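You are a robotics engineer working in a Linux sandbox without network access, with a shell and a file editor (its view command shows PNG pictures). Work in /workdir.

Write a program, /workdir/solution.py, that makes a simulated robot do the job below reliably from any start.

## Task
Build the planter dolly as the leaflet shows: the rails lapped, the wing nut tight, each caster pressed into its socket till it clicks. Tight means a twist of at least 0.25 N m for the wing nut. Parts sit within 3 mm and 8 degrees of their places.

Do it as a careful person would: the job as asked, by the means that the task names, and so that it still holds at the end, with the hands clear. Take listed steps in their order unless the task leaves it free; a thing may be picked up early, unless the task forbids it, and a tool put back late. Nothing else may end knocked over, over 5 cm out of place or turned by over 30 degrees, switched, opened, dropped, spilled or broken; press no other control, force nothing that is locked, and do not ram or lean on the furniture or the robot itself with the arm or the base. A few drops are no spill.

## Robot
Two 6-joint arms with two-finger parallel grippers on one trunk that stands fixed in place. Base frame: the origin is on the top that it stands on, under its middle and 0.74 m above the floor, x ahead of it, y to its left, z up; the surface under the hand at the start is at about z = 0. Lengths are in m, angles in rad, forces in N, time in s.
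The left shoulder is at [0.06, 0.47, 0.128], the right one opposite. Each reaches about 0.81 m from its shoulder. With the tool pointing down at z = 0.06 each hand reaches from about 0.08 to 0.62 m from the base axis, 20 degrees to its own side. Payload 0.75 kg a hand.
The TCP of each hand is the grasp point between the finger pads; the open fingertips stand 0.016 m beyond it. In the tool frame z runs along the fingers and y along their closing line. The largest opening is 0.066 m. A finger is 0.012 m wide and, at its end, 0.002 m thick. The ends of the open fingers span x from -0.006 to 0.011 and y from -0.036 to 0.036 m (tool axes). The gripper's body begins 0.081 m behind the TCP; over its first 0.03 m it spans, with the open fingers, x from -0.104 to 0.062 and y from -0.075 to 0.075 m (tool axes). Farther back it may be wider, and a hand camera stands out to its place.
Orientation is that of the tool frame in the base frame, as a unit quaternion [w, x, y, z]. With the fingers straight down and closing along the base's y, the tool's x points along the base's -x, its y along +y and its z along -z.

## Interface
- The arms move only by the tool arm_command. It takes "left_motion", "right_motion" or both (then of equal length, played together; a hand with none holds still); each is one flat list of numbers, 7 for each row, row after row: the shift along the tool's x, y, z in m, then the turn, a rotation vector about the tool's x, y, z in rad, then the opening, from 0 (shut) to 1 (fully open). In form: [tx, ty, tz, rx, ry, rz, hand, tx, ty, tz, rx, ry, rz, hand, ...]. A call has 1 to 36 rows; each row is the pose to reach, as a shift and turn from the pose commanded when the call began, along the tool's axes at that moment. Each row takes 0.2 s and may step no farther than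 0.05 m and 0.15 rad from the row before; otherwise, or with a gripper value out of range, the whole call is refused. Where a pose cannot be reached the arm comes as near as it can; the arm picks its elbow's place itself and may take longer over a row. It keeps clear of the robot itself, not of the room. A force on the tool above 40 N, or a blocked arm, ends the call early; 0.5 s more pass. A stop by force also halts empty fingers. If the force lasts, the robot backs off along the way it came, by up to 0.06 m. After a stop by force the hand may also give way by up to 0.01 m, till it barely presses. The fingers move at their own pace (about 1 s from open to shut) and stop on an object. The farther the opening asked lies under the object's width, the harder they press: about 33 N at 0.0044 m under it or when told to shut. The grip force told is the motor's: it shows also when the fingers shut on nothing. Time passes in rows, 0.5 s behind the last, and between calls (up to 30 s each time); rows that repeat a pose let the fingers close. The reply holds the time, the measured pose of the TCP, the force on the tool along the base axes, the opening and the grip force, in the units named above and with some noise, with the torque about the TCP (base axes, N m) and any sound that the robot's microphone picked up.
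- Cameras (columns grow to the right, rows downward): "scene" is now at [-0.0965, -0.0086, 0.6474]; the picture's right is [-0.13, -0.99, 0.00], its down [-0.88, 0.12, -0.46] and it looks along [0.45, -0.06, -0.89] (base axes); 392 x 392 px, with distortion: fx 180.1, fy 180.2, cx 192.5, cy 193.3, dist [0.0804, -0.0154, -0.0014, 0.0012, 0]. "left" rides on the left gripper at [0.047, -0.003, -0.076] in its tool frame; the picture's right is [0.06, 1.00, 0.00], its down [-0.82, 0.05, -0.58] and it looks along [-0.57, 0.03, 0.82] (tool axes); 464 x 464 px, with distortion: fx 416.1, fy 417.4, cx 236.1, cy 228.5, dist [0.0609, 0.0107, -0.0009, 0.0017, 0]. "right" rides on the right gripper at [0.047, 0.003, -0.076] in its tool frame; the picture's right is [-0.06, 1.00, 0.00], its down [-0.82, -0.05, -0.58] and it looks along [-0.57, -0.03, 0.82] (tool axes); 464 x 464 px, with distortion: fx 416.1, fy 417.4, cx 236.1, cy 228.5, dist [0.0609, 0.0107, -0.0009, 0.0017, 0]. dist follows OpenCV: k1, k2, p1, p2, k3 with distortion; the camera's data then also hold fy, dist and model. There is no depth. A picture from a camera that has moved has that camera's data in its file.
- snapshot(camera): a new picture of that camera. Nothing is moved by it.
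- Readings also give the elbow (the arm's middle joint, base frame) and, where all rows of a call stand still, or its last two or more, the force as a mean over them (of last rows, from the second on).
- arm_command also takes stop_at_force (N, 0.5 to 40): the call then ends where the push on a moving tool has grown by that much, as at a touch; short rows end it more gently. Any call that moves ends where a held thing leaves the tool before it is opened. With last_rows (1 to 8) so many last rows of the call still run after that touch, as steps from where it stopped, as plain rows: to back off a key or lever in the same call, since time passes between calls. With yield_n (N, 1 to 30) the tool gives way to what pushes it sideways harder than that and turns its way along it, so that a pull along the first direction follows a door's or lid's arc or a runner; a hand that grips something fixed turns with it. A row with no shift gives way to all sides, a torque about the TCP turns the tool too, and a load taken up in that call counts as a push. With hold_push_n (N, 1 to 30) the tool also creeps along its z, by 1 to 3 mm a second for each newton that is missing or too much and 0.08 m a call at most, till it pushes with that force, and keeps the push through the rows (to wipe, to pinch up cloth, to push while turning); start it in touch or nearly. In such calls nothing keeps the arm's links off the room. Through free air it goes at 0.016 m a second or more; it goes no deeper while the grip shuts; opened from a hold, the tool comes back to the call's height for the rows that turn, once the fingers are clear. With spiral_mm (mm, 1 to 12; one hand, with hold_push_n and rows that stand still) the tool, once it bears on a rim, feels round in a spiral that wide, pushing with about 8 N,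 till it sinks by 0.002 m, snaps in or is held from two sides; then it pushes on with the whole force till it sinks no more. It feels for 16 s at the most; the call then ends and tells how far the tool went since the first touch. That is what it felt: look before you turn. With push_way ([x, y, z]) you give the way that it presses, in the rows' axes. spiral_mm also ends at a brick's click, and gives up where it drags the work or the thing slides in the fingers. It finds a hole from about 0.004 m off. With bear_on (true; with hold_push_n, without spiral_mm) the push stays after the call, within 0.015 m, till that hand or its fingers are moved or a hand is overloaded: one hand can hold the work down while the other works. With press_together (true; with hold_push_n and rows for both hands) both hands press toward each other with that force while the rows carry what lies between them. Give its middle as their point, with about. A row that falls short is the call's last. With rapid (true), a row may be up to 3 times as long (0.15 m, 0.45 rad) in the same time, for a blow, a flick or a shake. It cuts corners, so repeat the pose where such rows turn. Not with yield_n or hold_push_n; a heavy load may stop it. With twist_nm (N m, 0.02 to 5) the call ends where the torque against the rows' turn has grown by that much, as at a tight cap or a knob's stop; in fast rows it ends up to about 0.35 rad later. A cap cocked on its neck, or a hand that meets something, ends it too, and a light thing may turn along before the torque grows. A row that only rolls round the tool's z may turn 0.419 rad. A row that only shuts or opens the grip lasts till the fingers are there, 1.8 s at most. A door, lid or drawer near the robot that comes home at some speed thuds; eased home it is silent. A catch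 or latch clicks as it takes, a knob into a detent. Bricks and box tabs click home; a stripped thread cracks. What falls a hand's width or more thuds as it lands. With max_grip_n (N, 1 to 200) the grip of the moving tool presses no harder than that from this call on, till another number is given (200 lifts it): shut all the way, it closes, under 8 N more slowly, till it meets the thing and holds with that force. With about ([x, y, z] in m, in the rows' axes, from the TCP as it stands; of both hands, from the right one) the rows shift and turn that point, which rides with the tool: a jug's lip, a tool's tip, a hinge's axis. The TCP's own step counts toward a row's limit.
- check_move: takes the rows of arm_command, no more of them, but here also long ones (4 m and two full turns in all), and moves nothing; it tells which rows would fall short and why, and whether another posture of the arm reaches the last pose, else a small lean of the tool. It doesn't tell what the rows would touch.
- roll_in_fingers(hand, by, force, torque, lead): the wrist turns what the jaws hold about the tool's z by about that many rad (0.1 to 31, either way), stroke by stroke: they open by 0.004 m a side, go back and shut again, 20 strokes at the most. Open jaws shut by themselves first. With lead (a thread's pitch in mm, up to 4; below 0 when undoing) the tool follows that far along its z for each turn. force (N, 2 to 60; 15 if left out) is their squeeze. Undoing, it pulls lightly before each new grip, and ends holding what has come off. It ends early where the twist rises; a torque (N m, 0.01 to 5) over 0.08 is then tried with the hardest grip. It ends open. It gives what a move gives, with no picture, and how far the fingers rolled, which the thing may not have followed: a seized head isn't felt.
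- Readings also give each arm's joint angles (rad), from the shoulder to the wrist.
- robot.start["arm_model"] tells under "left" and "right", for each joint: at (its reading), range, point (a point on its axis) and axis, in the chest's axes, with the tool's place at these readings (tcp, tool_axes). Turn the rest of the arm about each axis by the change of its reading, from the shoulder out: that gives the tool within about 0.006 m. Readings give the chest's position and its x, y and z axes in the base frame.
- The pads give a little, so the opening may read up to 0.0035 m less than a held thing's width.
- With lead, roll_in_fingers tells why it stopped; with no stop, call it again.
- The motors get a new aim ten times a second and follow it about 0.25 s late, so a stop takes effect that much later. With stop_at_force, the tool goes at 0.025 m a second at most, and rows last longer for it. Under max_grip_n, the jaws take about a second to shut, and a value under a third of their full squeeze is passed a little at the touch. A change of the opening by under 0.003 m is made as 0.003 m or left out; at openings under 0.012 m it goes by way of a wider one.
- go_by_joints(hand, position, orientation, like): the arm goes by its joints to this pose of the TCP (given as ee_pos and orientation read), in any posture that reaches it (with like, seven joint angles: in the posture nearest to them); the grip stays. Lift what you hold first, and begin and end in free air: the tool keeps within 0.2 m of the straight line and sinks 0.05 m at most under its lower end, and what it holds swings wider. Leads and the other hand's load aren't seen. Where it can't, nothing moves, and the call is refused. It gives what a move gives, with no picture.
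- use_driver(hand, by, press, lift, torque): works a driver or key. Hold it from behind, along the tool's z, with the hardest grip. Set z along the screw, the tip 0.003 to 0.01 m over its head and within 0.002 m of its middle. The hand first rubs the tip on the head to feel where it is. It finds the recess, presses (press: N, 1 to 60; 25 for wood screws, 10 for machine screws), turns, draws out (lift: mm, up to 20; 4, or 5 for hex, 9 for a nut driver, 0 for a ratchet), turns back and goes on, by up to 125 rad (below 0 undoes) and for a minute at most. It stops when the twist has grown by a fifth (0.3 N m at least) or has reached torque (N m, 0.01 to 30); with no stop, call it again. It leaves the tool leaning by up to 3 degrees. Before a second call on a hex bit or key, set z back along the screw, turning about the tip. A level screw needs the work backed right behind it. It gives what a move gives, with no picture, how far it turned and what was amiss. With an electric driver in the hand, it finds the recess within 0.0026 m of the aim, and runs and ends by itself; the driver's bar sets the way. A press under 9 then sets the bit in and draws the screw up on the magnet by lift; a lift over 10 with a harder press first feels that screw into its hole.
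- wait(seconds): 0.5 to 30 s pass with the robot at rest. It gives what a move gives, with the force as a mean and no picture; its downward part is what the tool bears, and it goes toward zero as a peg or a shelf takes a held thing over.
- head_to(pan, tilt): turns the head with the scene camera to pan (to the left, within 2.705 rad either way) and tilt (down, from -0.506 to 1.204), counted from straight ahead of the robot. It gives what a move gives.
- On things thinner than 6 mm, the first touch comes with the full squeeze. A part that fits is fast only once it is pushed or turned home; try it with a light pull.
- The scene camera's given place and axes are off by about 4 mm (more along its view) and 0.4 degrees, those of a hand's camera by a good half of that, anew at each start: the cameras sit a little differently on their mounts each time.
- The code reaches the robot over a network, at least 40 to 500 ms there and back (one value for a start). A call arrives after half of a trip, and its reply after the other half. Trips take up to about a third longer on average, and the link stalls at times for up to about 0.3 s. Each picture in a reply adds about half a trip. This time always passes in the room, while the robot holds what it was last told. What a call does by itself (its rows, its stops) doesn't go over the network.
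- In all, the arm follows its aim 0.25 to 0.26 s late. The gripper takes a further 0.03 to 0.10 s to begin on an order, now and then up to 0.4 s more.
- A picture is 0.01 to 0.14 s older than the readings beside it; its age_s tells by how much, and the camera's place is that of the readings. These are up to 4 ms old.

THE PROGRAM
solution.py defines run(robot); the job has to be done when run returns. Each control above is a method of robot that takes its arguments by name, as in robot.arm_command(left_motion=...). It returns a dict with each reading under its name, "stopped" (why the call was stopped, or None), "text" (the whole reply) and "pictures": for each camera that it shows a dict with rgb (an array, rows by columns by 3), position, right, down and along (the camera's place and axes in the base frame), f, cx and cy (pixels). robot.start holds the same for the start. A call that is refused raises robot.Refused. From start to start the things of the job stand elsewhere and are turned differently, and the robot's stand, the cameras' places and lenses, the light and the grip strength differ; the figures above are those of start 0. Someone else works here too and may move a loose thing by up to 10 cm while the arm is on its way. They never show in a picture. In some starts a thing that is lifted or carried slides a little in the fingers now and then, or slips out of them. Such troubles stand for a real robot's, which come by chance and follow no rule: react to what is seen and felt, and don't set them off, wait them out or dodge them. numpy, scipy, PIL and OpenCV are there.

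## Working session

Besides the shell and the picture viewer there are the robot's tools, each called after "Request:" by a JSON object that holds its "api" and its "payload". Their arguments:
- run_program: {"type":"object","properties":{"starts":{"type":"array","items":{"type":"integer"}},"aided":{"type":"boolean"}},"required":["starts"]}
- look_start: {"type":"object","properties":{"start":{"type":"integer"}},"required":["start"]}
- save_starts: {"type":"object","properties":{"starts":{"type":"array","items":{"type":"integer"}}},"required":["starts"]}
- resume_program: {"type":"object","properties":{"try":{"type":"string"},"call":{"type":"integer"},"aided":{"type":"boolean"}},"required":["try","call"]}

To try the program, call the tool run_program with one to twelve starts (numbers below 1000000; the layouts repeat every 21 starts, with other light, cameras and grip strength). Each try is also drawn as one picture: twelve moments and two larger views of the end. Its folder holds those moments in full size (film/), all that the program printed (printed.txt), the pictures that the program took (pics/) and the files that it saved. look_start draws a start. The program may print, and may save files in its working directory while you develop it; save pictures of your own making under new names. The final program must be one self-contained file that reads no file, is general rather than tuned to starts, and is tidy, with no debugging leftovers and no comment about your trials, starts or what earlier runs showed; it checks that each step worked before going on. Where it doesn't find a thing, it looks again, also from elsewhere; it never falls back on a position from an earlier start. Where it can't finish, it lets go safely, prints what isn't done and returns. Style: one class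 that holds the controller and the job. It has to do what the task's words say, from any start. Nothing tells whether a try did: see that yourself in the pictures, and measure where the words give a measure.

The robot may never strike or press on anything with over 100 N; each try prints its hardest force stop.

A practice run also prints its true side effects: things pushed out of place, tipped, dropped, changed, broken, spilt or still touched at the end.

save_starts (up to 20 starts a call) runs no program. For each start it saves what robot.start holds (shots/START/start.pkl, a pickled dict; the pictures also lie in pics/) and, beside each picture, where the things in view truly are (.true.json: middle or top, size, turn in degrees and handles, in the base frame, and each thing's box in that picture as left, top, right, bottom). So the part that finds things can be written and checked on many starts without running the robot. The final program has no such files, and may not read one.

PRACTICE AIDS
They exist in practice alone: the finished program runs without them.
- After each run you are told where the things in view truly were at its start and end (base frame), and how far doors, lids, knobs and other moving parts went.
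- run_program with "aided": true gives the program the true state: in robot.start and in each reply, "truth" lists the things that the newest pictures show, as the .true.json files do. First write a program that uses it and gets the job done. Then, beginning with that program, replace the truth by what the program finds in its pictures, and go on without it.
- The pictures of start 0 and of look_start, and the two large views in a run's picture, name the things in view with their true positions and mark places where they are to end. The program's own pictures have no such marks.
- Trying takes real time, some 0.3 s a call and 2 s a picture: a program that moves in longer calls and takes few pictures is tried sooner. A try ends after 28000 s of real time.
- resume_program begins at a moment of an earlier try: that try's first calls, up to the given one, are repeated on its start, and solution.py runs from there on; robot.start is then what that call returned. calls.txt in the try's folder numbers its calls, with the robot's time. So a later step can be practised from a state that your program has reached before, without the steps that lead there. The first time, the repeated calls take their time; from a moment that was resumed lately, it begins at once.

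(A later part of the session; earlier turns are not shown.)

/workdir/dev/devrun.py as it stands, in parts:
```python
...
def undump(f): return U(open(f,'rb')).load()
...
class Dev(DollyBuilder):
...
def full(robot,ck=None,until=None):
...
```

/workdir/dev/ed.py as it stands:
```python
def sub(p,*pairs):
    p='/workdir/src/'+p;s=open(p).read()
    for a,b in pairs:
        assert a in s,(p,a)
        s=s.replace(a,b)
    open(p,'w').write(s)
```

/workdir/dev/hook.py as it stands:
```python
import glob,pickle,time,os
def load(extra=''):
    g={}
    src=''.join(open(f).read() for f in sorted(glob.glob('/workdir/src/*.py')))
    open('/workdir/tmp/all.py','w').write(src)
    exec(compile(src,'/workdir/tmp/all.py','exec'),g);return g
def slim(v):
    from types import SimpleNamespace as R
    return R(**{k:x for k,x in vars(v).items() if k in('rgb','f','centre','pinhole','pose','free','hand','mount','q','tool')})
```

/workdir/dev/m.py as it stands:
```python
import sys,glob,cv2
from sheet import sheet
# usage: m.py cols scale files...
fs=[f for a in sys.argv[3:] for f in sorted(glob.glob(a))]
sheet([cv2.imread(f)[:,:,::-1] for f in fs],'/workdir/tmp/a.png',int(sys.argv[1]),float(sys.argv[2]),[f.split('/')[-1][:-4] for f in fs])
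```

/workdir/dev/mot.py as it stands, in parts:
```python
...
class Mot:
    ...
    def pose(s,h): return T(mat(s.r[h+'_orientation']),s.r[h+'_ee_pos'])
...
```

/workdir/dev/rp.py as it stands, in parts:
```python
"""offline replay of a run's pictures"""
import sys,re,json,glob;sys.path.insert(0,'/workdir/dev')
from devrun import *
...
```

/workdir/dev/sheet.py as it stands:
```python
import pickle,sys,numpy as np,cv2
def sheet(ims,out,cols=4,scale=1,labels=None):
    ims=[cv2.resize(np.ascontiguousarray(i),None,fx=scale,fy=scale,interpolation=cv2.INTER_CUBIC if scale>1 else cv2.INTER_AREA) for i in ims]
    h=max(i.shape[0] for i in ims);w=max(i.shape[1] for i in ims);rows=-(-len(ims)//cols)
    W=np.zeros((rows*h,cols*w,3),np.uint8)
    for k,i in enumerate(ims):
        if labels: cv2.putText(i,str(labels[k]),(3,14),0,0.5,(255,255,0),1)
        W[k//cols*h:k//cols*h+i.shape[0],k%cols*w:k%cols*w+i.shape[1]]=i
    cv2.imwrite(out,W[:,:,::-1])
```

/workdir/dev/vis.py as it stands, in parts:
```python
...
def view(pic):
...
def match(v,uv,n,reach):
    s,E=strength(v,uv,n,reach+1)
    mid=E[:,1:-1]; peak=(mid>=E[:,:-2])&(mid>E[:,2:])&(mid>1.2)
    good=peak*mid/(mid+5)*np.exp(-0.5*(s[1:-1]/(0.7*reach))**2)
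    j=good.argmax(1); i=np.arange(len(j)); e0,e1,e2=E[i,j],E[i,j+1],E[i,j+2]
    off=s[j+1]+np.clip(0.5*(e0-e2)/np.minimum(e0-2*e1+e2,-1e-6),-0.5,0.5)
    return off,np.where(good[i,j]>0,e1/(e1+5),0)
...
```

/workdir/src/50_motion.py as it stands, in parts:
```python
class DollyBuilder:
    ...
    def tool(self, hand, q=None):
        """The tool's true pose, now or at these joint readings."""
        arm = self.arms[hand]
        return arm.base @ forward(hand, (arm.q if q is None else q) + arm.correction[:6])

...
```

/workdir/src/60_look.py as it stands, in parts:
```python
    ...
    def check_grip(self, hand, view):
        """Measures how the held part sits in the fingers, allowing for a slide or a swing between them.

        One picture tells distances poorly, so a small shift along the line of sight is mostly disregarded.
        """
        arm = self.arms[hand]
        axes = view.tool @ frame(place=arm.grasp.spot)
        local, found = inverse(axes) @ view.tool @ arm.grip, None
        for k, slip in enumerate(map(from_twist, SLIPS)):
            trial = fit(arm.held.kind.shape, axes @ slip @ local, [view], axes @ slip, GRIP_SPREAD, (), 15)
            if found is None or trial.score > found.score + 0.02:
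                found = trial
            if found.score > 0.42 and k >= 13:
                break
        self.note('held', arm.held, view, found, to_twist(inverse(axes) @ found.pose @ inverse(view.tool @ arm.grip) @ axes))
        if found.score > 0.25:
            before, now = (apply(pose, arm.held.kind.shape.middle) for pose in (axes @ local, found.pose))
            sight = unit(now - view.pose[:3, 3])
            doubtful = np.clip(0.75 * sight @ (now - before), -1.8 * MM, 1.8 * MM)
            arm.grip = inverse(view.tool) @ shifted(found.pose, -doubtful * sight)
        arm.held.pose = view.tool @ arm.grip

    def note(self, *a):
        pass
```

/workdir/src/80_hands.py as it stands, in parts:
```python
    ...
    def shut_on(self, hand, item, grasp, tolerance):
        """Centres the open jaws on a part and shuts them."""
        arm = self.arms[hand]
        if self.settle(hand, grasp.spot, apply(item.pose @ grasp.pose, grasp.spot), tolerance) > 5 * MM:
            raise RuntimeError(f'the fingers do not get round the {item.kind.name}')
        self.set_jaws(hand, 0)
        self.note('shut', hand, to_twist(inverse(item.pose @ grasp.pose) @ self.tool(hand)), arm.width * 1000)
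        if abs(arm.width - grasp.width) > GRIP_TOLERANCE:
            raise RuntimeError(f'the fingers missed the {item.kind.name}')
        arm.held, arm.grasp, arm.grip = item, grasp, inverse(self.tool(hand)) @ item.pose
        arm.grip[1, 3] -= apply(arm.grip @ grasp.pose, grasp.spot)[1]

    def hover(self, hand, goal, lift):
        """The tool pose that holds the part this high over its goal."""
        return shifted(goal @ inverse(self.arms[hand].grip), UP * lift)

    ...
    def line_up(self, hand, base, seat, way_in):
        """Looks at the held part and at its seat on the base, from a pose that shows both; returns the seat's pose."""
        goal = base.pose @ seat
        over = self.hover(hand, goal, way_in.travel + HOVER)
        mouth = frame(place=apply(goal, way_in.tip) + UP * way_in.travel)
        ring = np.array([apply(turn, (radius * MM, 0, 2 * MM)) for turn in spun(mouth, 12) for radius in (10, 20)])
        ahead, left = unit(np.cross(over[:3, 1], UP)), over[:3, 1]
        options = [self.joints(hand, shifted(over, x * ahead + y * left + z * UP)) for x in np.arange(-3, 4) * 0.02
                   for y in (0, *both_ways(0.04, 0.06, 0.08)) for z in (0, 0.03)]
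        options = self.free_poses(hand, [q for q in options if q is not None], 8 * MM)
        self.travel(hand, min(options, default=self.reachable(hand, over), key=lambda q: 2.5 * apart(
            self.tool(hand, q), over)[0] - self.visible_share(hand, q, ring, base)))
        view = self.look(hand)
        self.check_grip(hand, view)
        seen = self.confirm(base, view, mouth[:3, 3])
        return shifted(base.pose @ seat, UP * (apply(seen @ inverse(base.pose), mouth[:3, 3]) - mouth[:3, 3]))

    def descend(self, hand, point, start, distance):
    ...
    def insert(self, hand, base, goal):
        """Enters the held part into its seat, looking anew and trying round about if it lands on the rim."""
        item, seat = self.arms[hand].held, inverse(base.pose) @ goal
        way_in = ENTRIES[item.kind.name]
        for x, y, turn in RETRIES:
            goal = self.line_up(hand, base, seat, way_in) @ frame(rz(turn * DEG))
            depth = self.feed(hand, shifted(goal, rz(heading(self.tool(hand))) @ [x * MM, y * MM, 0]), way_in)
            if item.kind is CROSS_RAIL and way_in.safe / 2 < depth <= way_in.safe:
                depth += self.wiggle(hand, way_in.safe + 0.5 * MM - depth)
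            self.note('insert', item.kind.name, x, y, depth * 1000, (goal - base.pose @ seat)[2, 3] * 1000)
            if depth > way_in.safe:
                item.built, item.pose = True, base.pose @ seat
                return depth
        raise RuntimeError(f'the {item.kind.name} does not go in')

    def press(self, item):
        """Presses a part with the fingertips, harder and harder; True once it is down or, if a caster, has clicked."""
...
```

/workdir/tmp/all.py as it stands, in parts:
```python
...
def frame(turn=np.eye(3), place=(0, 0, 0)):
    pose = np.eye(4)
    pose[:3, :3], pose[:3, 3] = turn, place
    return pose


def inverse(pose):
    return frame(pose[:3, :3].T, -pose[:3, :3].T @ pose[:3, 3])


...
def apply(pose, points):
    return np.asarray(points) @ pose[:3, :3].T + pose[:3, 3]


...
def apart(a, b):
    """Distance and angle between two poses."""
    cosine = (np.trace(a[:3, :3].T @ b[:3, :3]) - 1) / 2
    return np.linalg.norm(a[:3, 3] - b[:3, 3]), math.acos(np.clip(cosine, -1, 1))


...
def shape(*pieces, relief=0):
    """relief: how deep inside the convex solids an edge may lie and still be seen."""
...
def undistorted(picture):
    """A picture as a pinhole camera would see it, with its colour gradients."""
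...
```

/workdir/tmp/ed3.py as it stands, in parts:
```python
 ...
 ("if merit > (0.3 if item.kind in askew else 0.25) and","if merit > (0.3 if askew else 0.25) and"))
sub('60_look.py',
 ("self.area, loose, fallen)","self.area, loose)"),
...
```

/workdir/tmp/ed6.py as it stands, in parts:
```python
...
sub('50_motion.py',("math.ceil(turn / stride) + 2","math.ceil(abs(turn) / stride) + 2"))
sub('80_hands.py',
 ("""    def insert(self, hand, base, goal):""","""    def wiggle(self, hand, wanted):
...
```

```bash
cd /workdir; grep -vE "settle|CK|survey" runs/052_start9/detail.txt | awk -F'[# ]' '$2>385' | cut -c1-150 | head -70; grep -n "stopped" runs/052_start9/replies.txt | cut -c1-170
```

```text
#394 sighted bolt rail score 0.72/0.49 0.983 [[-0.2 -0.1 -0. ] mm [-0. -0. -0.] deg]
#399 shut right [[ 0.2 -0.1  0.8] mm [0.4 0.  0.3] deg] 44.600
#402 held bolt rail score 0.70/0.51 [[-0.3 -0.1  0.4] mm [-0.  -0.2  0. ] deg]
#405 down right [[0.4 0.6 0.6] mm [-0.1 -0.2  0.1] deg]
#411 sighted cross rail score 0.83/0.79 0.995 [[ 0.3 -1.3  0.7] mm [ 0.  -0.  -0.1] deg]
#416 shut left [[-0.7 -0.3 -0.5] mm [0.3 0.3 0.2] deg] 44.300
#419 held cross rail score 0.64/0.00 [[-5.   0.1 -0.4] mm [-0.   0.1 -0.3] deg]
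#419 sighted bolt rail score 0.64/0.62 0.929 [[0.5 0.4 0.2] mm [-0.  -0.   0.1] deg]
#427 feed [ 0.23 -2.41  6.67] [-0.3 -4.9 32.3] 0.998
#428 feed [-0.53 -1.07  0.91] [ 0.1 -5.6 30.7] 0
#429 feed [-0.57 -0.93  0.55] [ 0.6 -5.8 28.1] 0.343
#430 feed [-0.57 -0.88  0.57] [  3.2 -11.1  30.7] 1.062
#431 feed [-0.61 -0.74  0.47] [  1.7 -10.9  32.2] 1.666
#432 feed [-0.46 -0.6   0.52] [  2.2 -10.1  23. ] 2.411
#433 feed [-0.46 -0.46  0.44] [  3.1 -14.4  35.1] 5.329
#434 insert cross rail 0 0 -0.438 0.198
#437 held cross rail score 0.63/0.00 [[  0.1   0.  -12.8] mm [-0.3 -0.4  0.7] deg]
#437 sighted bolt rail score 0.54/0.47 0.931 [[-0.7 -0.2  0.2] mm [-0.  -0.  -0.1] deg]
#445 feed [ 0.76 -1.23 11.66] [-5.7 13.6 30.4] 2.960
#446 insert cross rail 0 0 -11.659 0.217
#449 held cross rail score 0.64/0.00 [[ 0.  -0.1 -1.7] mm [-0.1  0.2 -0. ] deg]
#449 sighted bolt rail score 0.56/0.52 0.931 [[ 0.6 -0.1  0.3] mm [-0.  -0.   0.1] deg]
#457 feed [ 0.69 -2.1  12.11] [ 1.2 -4.6  4. ] 2.800
#458 insert cross rail 1.600 0 -12.105 0.307
#461 held cross rail score 0.64/0.00 [[ 0.  -0.  -0.9] mm [-0.1  0.1  0. ] deg]
#461 sighted bolt rail score 0.65/0.61 0.916 [[-0.3 -0.2  0.6] mm [-0. -0. -0.] deg]
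#469 insert cross rail -1.600 0 -11.997 0.606
#472 held cross rail score 0.64/0.00 [[ 0.  -0.  -0.6] mm [-0.   0.3  0. ] deg]
#472 sighted bolt rail score 0.67/0.61 0.914 [[0.2 0.3 0.4] mm [-0. -0. -0.] deg]
#480 insert cross rail 0 1.600 -12.764 0.426
#483 held cross rail score 0.64/0.00 [[-0.  -0.  -0.3] mm [-0.   0.1  0. ] deg]
#483 sighted bolt rail score 0.66/0.59 0.910 [[0.1 0.1 0.5] mm [-0. -0. -0.] deg]
#491 feed [ 1.09 -1.67 12.62] [ 2.8 -4.7  3.5] 2.801
#492 insert cross rail 0 -1.600 -12.624 0.550
#495 held cross rail score 0.64/0.00 [[-0.   0.  -0.2] mm [0.  0.1 0. ] deg]
#495 sighted bolt rail score 0.66/0.60 0.915 [[-0.3 -0.2  0.5] mm [-0.  -0.   0.1] deg]
#503 insert cross rail 0 0 -12.872 0.454
#506 held cross rail score 0.64/0.00 [[ 0.  -0.  -0.1] mm [-0.  0. -0.] deg]
#506 sighted bolt rail score 0.63/0.55 0.906 [[0.2 0.1 0.3] mm [-0. -0. -0.] deg]
#514 insert cross rail 1.600 1.600 -13.098 0.308
#517 held cross rail score 0.64/0.00 [[-0.  -0.  -0.1] mm [-0.  0.  0.] deg]
#517 sighted bolt rail score 0.62/0.58 0.911 [[ 0.1 -0.1  0.3] mm [-0. -0. -0.] deg]
#525 feed [ 0.18 -2.68 13.14] [ 0.7 -4.  16.3] 3.020
#526 insert cross rail 1.600 -1.600 -13.144 0.294
#529 held cross rail score 0.64/0.00 [[-0.  0. -0.] mm [0. 0. 0.] deg]
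#529 sighted bolt rail score 0.59/0.56 0.889 [[ 0.2  0.3 -0.1] mm [-0. -0.  0.] deg]
#537 insert cross rail -1.600 1.600 -13.533 -0.091
#540 held cross rail score 0.64/0.00 [[ 0. -0. -0.] mm [-0.   0.1 -0. ] deg]
#540 sighted bolt rail score 0.64/0.56 0.904 [[-0.4 -0.2  0.3] mm [-0.  -0.  -0.1] deg]
#548 insert cross rail -1.600 -1.600 -13.012 0.336
#551 held cross rail score 0.68/0.00 [[-0.   0.  -0.2] mm [ 0.   0.2 -0. ] deg]
#555 down left [[0.6 0.9 0.2] mm [ 0.2 -0.1 -0.2] deg]
#633 sighted cross rail score 0.80/0.64 0.995 [[ 0.3 -0.1  0.1] mm [-0.  0. -0.] deg]
#638 shut left [[ 1.3 -0.1  3. ] mm [0.2 0.8 0.2] deg] 44.600
#715 sighted cross rail score 0.82/0.72 0.995 [[ 0.5  0.1 -0.3] mm [0. 0. 0.] deg]
#723 shut left [[-0.8 -0.2 -0. ] mm [ 0.2 -0.3 -0.1] deg] 44.600
#726 held cross rail score 0.79/0.65 [[-1.4  0.1  0.3] mm [ 0.4 -0.2 -0. ] deg]
#726 sighted bolt rail score 0.64/0.62 0.935 [[ 0.4 -0.2  0.3] mm [-0. -0.  0.] deg]
#731 feed [-0.52  0.63 -0.94] [-2.2  5.  -0.1] 0
#732 feed [-0.46  0.59 -1.48] [-2.8  5.4 -0.4] 0
#733 feed [-0.32  0.35 -5.99] [-4.5 11.2 -2.4] 0
#734 feed [-0.2  -0.84 -7.62] [ 1.3 -1.1  0.5] 1.370
#735 feed [  0.2   -0.65 -10.2 ] [ 1.1 -2.7  1.5] 0
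#736 feed [ -0.47  -1.14 -12.5 ] [ 0.6 -0.7  5.8] 0
#737 feed [ -0.3   -1.57 -12.82] [ 0.9 -0.8  8. ] 2.684
#739 wiggle [253.88  34.71  49.42] 50.129 [ 1.8 -1.6 10.6]
#740 wiggle [253.48  35.19  49.05] 50.129 [ 5.  -8.  14.7]
#741 wiggle [253.39  35.47  48.66] 50.129 [ 3.7 -5.3 13.5]
#742 wiggle [252.92  35.75  48.4 ] 50.129 [ 3.8 -5.7 14.1]
#743 insert cross rail 0 0 14.545 0.261
1594:stopped in row 7 (right hand): the held thing left the tool; the commanded pose is now the measured one
7890:stopped in row 2 (left hand): the force on the tool passed its limit at 40 N (the readings are from after the stop); the commanded pose is now the measured one
8122:stopped in row 1 (left hand): the force on the tool passed its limit at 42 N (the readings are from after the stop); the commanded pose is now the measured one
8354:stopped in row 1 (left hand): the force on the tool passed its limit at 42 N (the readings are from after the stop); the commanded pose is now the measured one
8609:stopped in row 2 (left hand): the force on the tool passed its limit at 41 N (the readings are from after the stop); the commanded pose is now the measured one
8841:stopped in row 1 (left hand): the force on the tool passed its limit at 40 N (the readings are from after the stop); the commanded pose is now the measured one
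9073:stopped in row 1 (left hand): the force on the tool passed its limit at 44 N (the readings are from after the stop); the commanded pose is now the measured one
9282:stopped in row 1 (left hand): the force on the tool passed its limit at 40 N (the readings are from after the stop); the commanded pose is now the measured one
9560:stopped in row 1 (left hand): the force on the tool passed its limit at 40 N (the readings are from after the stop); the commanded pose is now the measured one
9792:stopped in row 1 (left hand): the force on the tool passed its limit at 46 N (the readings are from after the stop); the commanded pose is now the measured one
11387:stopped in row 9 (left hand): the held thing left the tool; the commanded pose is now the measured one
```

```bash
cd /workdir; python3 dev/m.py 3 0.5 runs/052_start9/v411_sighted.jpg runs/052_start9/v419_held.jpg runs/052_start9/v419_sighted.jpg runs/052_start9/v437_held.jpg runs/052_start9/v449_held.jpg runs/052_start9/v726_held.jpg; grep -h "held cross rail" runs/0[3-5]*/detail.txt | awk '{print $6}' | tr '\n' ' '
```

```text
0.71/0.60 0.76/0.52 0.79/0.54 0.76/0.47 0.78/0.48 0.76/0.50 0.78/0.53 0.75/0.51 0.78/0.50 0.75/0.50 0.78/0.52 0.78/0.55 0.80/0.58 0.75/0.49 0.78/0.51 0.75/0.49 0.78/0.51 0.76/0.49 0.79/0.58 0.74/0.49 0.78/0.53 0.79/0.58 0.79/0.59 0.78/0.54 0.80/0.56 0.75/0.47 0.78/0.49 0.74/0.50 0.78/0.51 0.76/0.53 0.71/0.60 0.73/0.45 0.66/0.38 0.65/0.38 0.72/0.56 0.72/0.47 0.72/0.47 0.72/0.46 0.71/0.45 0.70/0.43 0.70/0.54 0.79/0.67 0.69/0.00 0.65/0.01 0.71/0.03 0.72/0.03 0.83/0.03 0.78/0.70 0.67/0.65 0.78/0.72 0.77/0.71 0.69/0.60 0.73/0.57 0.75/0.71 0.72/0.69 0.67/0.64 0.64/0.41 0.65/0.22 0.74/0.03 0.69/0.03 0.73/0.03 0.83/0.04 0.76/0.72 0.71/0.68 0.70/0.64 0.64/0.53 0.74/0.03 0.73/0.03 0.84/0.04 0.75/0.71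 0.74/0.71 0.72/0.68 0.69/0.62 0.66/0.54 0.69/0.63 0.70/0.69 0.69/0.61 0.67/0.61 0.68/0.64 0.70/0.59 0.67/0.61 0.68/0.61 0.70/0.61 0.67/0.60 0.78/0.73 0.70/0.62 0.68/0.62 0.77/0.74 0.77/0.58 0.77/0.57 0.77/0.54 0.76/0.68 0.74/0.72 0.69/0.63 0.71/0.53 0.71/0.52 0.79/0.66 0.80/0.73 0.80/0.72 0.79/0.70 0.75/0.67 0.69/0.66 0.78/0.71 0.77/0.72 0.76/0.71 0.78/0.62 0.80/0.73 0.77/0.58 0.70/0.60 0.76/0.70 0.74/0.50 0.79/0.09 0.76/0.09 0.81/0.66 0.74/0.70 0.73/0.69 0.73/0.65 0.73/0.67 0.76/0.71 0.76/0.67 0.75/0.68 0.77/0.63 0.77/0.58 0.78/0.73 0.77/0.71 0.76/0.58 0.78/0.68 0.79/0.67 0.66/0.65 0.66/0.64 0.78/0.70 0.80/0.71 0.70/0.56 0.71/0.58 0.76/0.73 0.76/0.73 0.76/0.73 0.64/0.00 0.63/0.00 0.64/0.00 0.64/0.00 0.64/0.00 0.64/0.00 0.64/0.00 0.64/0.00 0.64/0.00 0.64/0.00 0.64/0.00 0.68/0.00 0.79/0.65 0.79/0.70 
```

View /workdir/tmp/a.png

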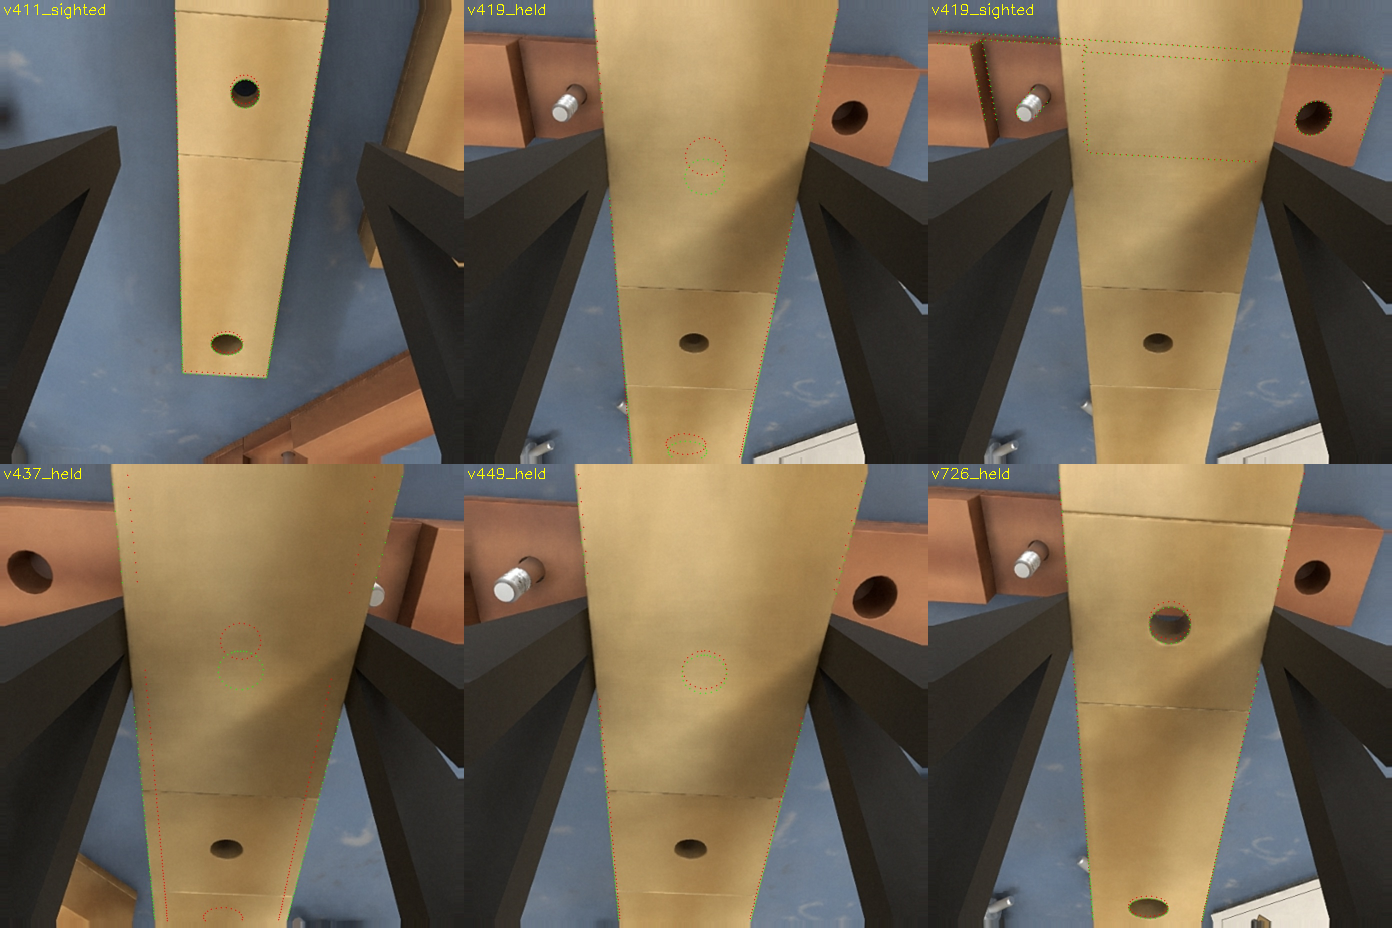

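```bash
cd /workdir; grep -H " insert " runs/0[3-5]*/detail.txt | awk '$(NF-1)<-1.5' | sed 's/runs.//;s/detail.txt://' | cut -c1-70 | head -30; cat > tmp/ed7.py <<'EOF'
import sys;sys.path.insert(0,'/workdir/dev')
from ed import sub
sub('60_look.py',
 ("""        arm = self.arms[hand]
        axes = view.tool @ frame(place=arm.grasp.spot)
""","""        arm, model = self.arms[hand], self.arms[hand].held.kind.shape
        axes = view.tool @ frame(place=arm.grasp.spot)
"""),
 ("trial = fit(arm.held.kind.shape, axes","trial = fit(model, axes"),
 ("""        self.note('held',""","""        if arm.held.kind in RAILS and found.weakest < 0.15:
            slides = [found.pose @ frame(place=(x, 0, 0)) for x in np.arange(-0.11, 0.11, 0.006)]
            slid = max((fit(model, pose, [view], axes, GRIP_SPREAD, (), 15) for pose in slides), key=lambda f: f.weakest)
            found = slid if slid.weakest > 0.3 and slid.score > found.score else found
        self.note('held',"""),
 ("apply(pose, arm.held.kind.shape.middle) for pose in (axes","apply(pose, model.middle) for pose in (axes"))
sub('80_hands.py',
 ("""        self.check_grip(hand, view)
        seen =""","""        self.check_grip(hand, view)
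        if apart(self.hover(hand, goal, way_in.travel + HOVER), over)[0] > 25 * MM:
            raise RuntimeError(f'the {self.arms[hand].held.kind.name} has shifted in the fingers')
        seen ="""),
 ("""                return depth
""","""                return depth
            if depth < -5 * MM:
                break
"""))
EOF
python3 tmp/ed7.py; cd dev; cat > i4.py <<'EOF'
from rp import *
import glob
def load(f):
    v,kind,before,found,others,width=undump(f)
    pic=dict(rgb=v.rgb,f=v.f,cx=v.centre[0],cy=v.centre[1],right=v.pose[:3,0],down=v.pose[:3,1],along=v.pose[:3,2],position=v.pose[:3,3])
    u=undistorted(pic);u.free=v.free;u.tool=v.tool;u.hand=v.hand;return u,kind,before,found
for d in sorted(glob.glob('/workdir/runs/0[3-5]*/detail.txt')):
    for l in open(d):
        m=re.match(r'#(\d+) held (\w+ rail) score ([\d.]+)/([\d.]+)',l)
        if m and float(m[4])<.15:
            try: v,kind,before,pose=load(d[:-10]+f'v{int(m[1]):03d}_held.pkl')
            except Exception as e: continue
            axes=v.tool@frame(place=(.004,0,.007))
            s=max((fit(kind.shape,pose@frame(place=(x,0,0)),[v],axes,GRIP_SPREAD,(),15) for x in np.arange(-.11,.11,.006)),key=lambda f:f.weakest)
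            print(d.split('/')[-2],m[1],m[2],m[3],m[4],'->','%.2f %.2f'%(s.score,s.weakest),((inverse(pose)@s.pose)[:3,3]*1000).round())
EOF
python3 i4.py
```

```text
035_start2/#428 insert socket (-0-1.3j) 0.335
035_start2/#1005 insert caster (-0-1.3j) -0.595
037_start2/#266 insert wing nut 0 0 -2.592 -0.054
037_start2/#277 insert wing nut 0 0 -3.112 -0.135
037_start2/#286 insert wing nut 0 0 -2.056 0.052
037_start3/#282 insert wing nut 0 0 -2.557 0.064
037_start3/#335 insert wing nut -1 0 -3.094 -0.098
037_start3/#459 insert wing nut 0 0 -2.306 0.493
037_start3/#473 insert wing nut 0 0 -3.655 0.270
037_start3/#485 insert wing nut 0 0 -3.524 0.404
037_start3/#515 insert wing nut -1 0 -2.963 0.049
037_start3/#527 insert wing nut 0 1 -3.503 -0.033
037_start3/#549 insert wing nut 0 0 -4.504 0.278
038_start9/#244 insert wing nut 0 0 -1.612 0.007
038_start9/#255 insert wing nut 0 0 -1.769 -0.058
039_start11/#604 insert caster 0 0 -1.582 0.044
048_start18/#1198 insert caster 0 0 -1.990 0.133
052_start9/#446 insert cross rail 0 0 -11.659 0.217
052_start9/#458 insert cross rail 1.600 0 -12.105 0.307
052_start9/#469 insert cross rail -1.600 0 -11.997 0.606
052_start9/#480 insert cross rail 0 1.600 -12.764 0.426
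052_start9/#492 insert cross rail 0 -1.600 -12.624 0.550
052_start9/#503 insert cross rail 0 0 -12.872 0.454
052_start9/#514 insert cross rail 1.600 1.600 -13.098 0.308
052_start9/#526 insert cross rail 1.600 -1.600 -13.144 0.294
052_start9/#537 insert cross rail -1.600 1.600 -13.533 -0.091
052_start9/#548 insert cross rail -1.600 -1.600 -13.012 0.336
037_start3 87 cross rail 0.69 0.00 -> 0.55 0.26 [19.  0.  0.]
037_start3 104 cross rail 0.65 0.01 -> 0.50 0.36 [19. -0. -0.]
037_start3 121 cross rail 0.71 0.03 -> 0.56 0.43 [20. -0. -0.]
037_start3 137 cross rail 0.72 0.03 -> 0.58 0.44 [20.  0. -0.]
037_start3 139 cross rail 0.83 0.03 -> 0.64 0.39 [20.  0.  0.]
037_start7 179 cross rail 0.74 0.03 -> 0.54 0.29 [ 9. -0.  0.]
037_start7 194 cross rail 0.69 0.03 -> 0.50 0.39 [11.  0.  0.]
037_start7 209 cross rail 0.73 0.03 -> 0.51 0.40 [11.  0.  0.]
037_start7 221 cross rail 0.83 0.04 -> 0.59 0.29 [ 9. -0.  0.]
037_start7 353 cross rail 0.74 0.03 -> 0.72 0.64 [ 8. -0. -0.]
037_start7 368 cross rail 0.73 0.03 -> 0.68 0.32 [ 8.  1. -0.]
037_start7 370 cross rail 0.84 0.04 -> 0.78 0.67 [ 8.  1. -0.]
050_start13 235 cross rail 0.79 0.09 -> 0.79 0.10 [-8.  0.  0.]
051_start13 235 cross rail 0.76 0.09 -> 0.76 0.09 [-8. -0.  0.]
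052_start9 419 cross rail 0.64 0.00 -> 0.80 0.65 [-59.   0.  -0.]
052_start9 437 cross rail 0.63 0.00 -> 0.78 0.63 [-60.   0.   0.]
052_start9 449 cross rail 0.64 0.00 -> 0.79 0.64 [-59.   0.   0.]
052_start9 461 cross rail 0.64 0.00 -> 0.78 0.62 [-59.   0.   0.]
052_start9 472 cross rail 0.64 0.00 -> 0.78 0.64 [-58.   0.   0.]
052_start9 483 cross rail 0.64 0.00 -> 0.78 0.64 [-58.   0.   0.]
052_start9 495 cross rail 0.64 0.00 -> 0.79 0.64 [-58.   0.   0.]
052_start9 506 cross rail 0.64 0.00 -> 0.78 0.64 [-58.   0.   0.]
052_start9 517 cross rail 0.64 0.00 -> 0.79 0.64 [-58.   0.   0.]
052_start9 529 cross rail 0.64 0.00 -> 0.78 0.64 [-58.   0.   0.]
052_start9 540 cross rail 0.64 0.00 -> 0.78 0.64 [-58.   0.   0.]
052_start9 551 cross rail 0.68 0.00 -> 0.82 0.63 [-58.   0.   0.]
```

```bash
cd /workdir; cat > tmp/ed8.py <<'EOF'
import sys;sys.path.insert(0,'/workdir/dev')
from ed import sub
sub('60_look.py',("""            slides = [found.pose @ frame(place=(x, 0, 0)) for x in np.arange(-0.11, 0.11, 0.006)]
            slid = max((fit(model, pose, [view], axes, GRIP_SPREAD, (), 15) for pose in slides), key=lambda f: f.weakest)
            found = slid if slid.weakest > 0.3 and slid.score > found.score else found
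""","""            slides = [fit(model, found.pose @ frame(place=(x, 0, 0)), [view], axes, GRIP_SPREAD, (), 15)
                      for x in np.arange(-0.11, 0.11, 0.006)]
            slid = max(slides, key=lambda trial: trial.weakest)
            found = slid if slid.score > found.score + 0.05 else found
"""))
sub('80_hands.py',("if depth < -5 * MM:","if depth < -6 * MM:"))
EOF
python3 tmp/ed8.py; for s in 2 17; do grep -E "sighted|DROP|survey" runs/052_start$s/detail.txt | sed -E "s/survey.*\('bol', (\[[^]]*\])\).*/survey bol \1/" | cut -c1-140 | head -14; echo; done
```

```text
#71 survey bol [417, 17, 20]
#74 sighted bolt rail score 0.74/0.57 0.967 [[-0.3  0.  -0.1] mm [-0.   0.   0.1] deg]
#80 DROP bolt rail [316.21  39.41  89.21]
#154 survey bol [346, 57, 38]
#158 sighted bolt rail score 0.16/0.02 0.000 [[ -7.1 -14.5   0. ] mm [-0.   0.   2.9] deg]
#230 survey bol [397, 78, 20]
#234 sighted bolt rail score 0.73/0.54 0.980 [[-0.4  0.3 -0. ] mm [ 0.   0.  -0.2] deg]
#241 DROP bolt rail [325.26  94.96  63.38]
#314 survey bol [397, 81, 19]
#318 sighted bolt rail score 0.73/0.57 0.967 [[-0.3 -0.   0.1] mm [-0.1  0.  -0.1] deg]
#397 survey bol [396, 84, 20]
#401 sighted bolt rail score 0.73/0.59 0.967 [[-0.4  0.6 -0.5] mm [-0.1  0.  -0.1] deg]
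#418 sighted cross rail score 0.84/0.78 0.995 [[-0.2 -0.2 -0.1] mm [ 0.  0. -0.] deg]
#425 sighted bolt rail score 0.73/0.66 0.899 [[ 0.3  0.1 -0.4] mm [ 0.  -0.   0.2] deg]

#71 survey bol [283, 45, 20]
#74 sighted caster score 0.52/0.43 0.994 [[-0.2 -0.3 -0.1] mm [-0.  -0.   0.4] deg]
#152 survey bol [283, 45, 20]
#155 sighted caster score 0.41/0.34 0.989 [[-0.4 -0.2  0.1] mm [-0.   0.  -0.8] deg]
#173 sighted bolt rail score 0.75/0.58 0.976 [[-0.2 -0.  -0.9] mm [-0.1 -0.  -0. ] deg]
#182 DROP bolt rail [259.87  53.46  64.82]
#253 survey bol [256, 35, 20]
#257 sighted bolt rail score 0.10/0.03 0.027 [[-7.1 -8.6 -0. ] mm [ 0. -0.  1.] deg]
#327 survey bol [289, -2, 20]
#330 sighted bolt rail score 0.74/0.59 0.952 [[-0.3 -0.2  0.1] mm [ 0.  -0.  -0.1] deg]
#336 DROP bolt rail [219.9    3.57  60.92]
#408 survey bol [257, 21, 19]
#412 sighted cross rail score 0.84/0.79 0.994 [[ 0.3  0.4 -0.3] mm [-0.  0.  0.] deg]
#420 sighted bolt rail score 0.68/0.67 0.922 [[-0.4 -0.7 -0.2] mm [-0.  -0.   0.1] deg]
```

```bash
cd /workdir; python3 dev/build.py tmp/check.py; cp -r src tmp/src_w10b; cat > solution.py <<'EOF'
import sys; sys.path.insert(0,'/workdir/dev')
from devrun import *
def run(robot):
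    Dev.quiet+=('wiggle',);full(robot)
EOF
df -h /workdir | tail -1
```

```text
2057 lines; 109946 bytes; long: []
/dev/vda        252G  7.3G   74G   9% /
```

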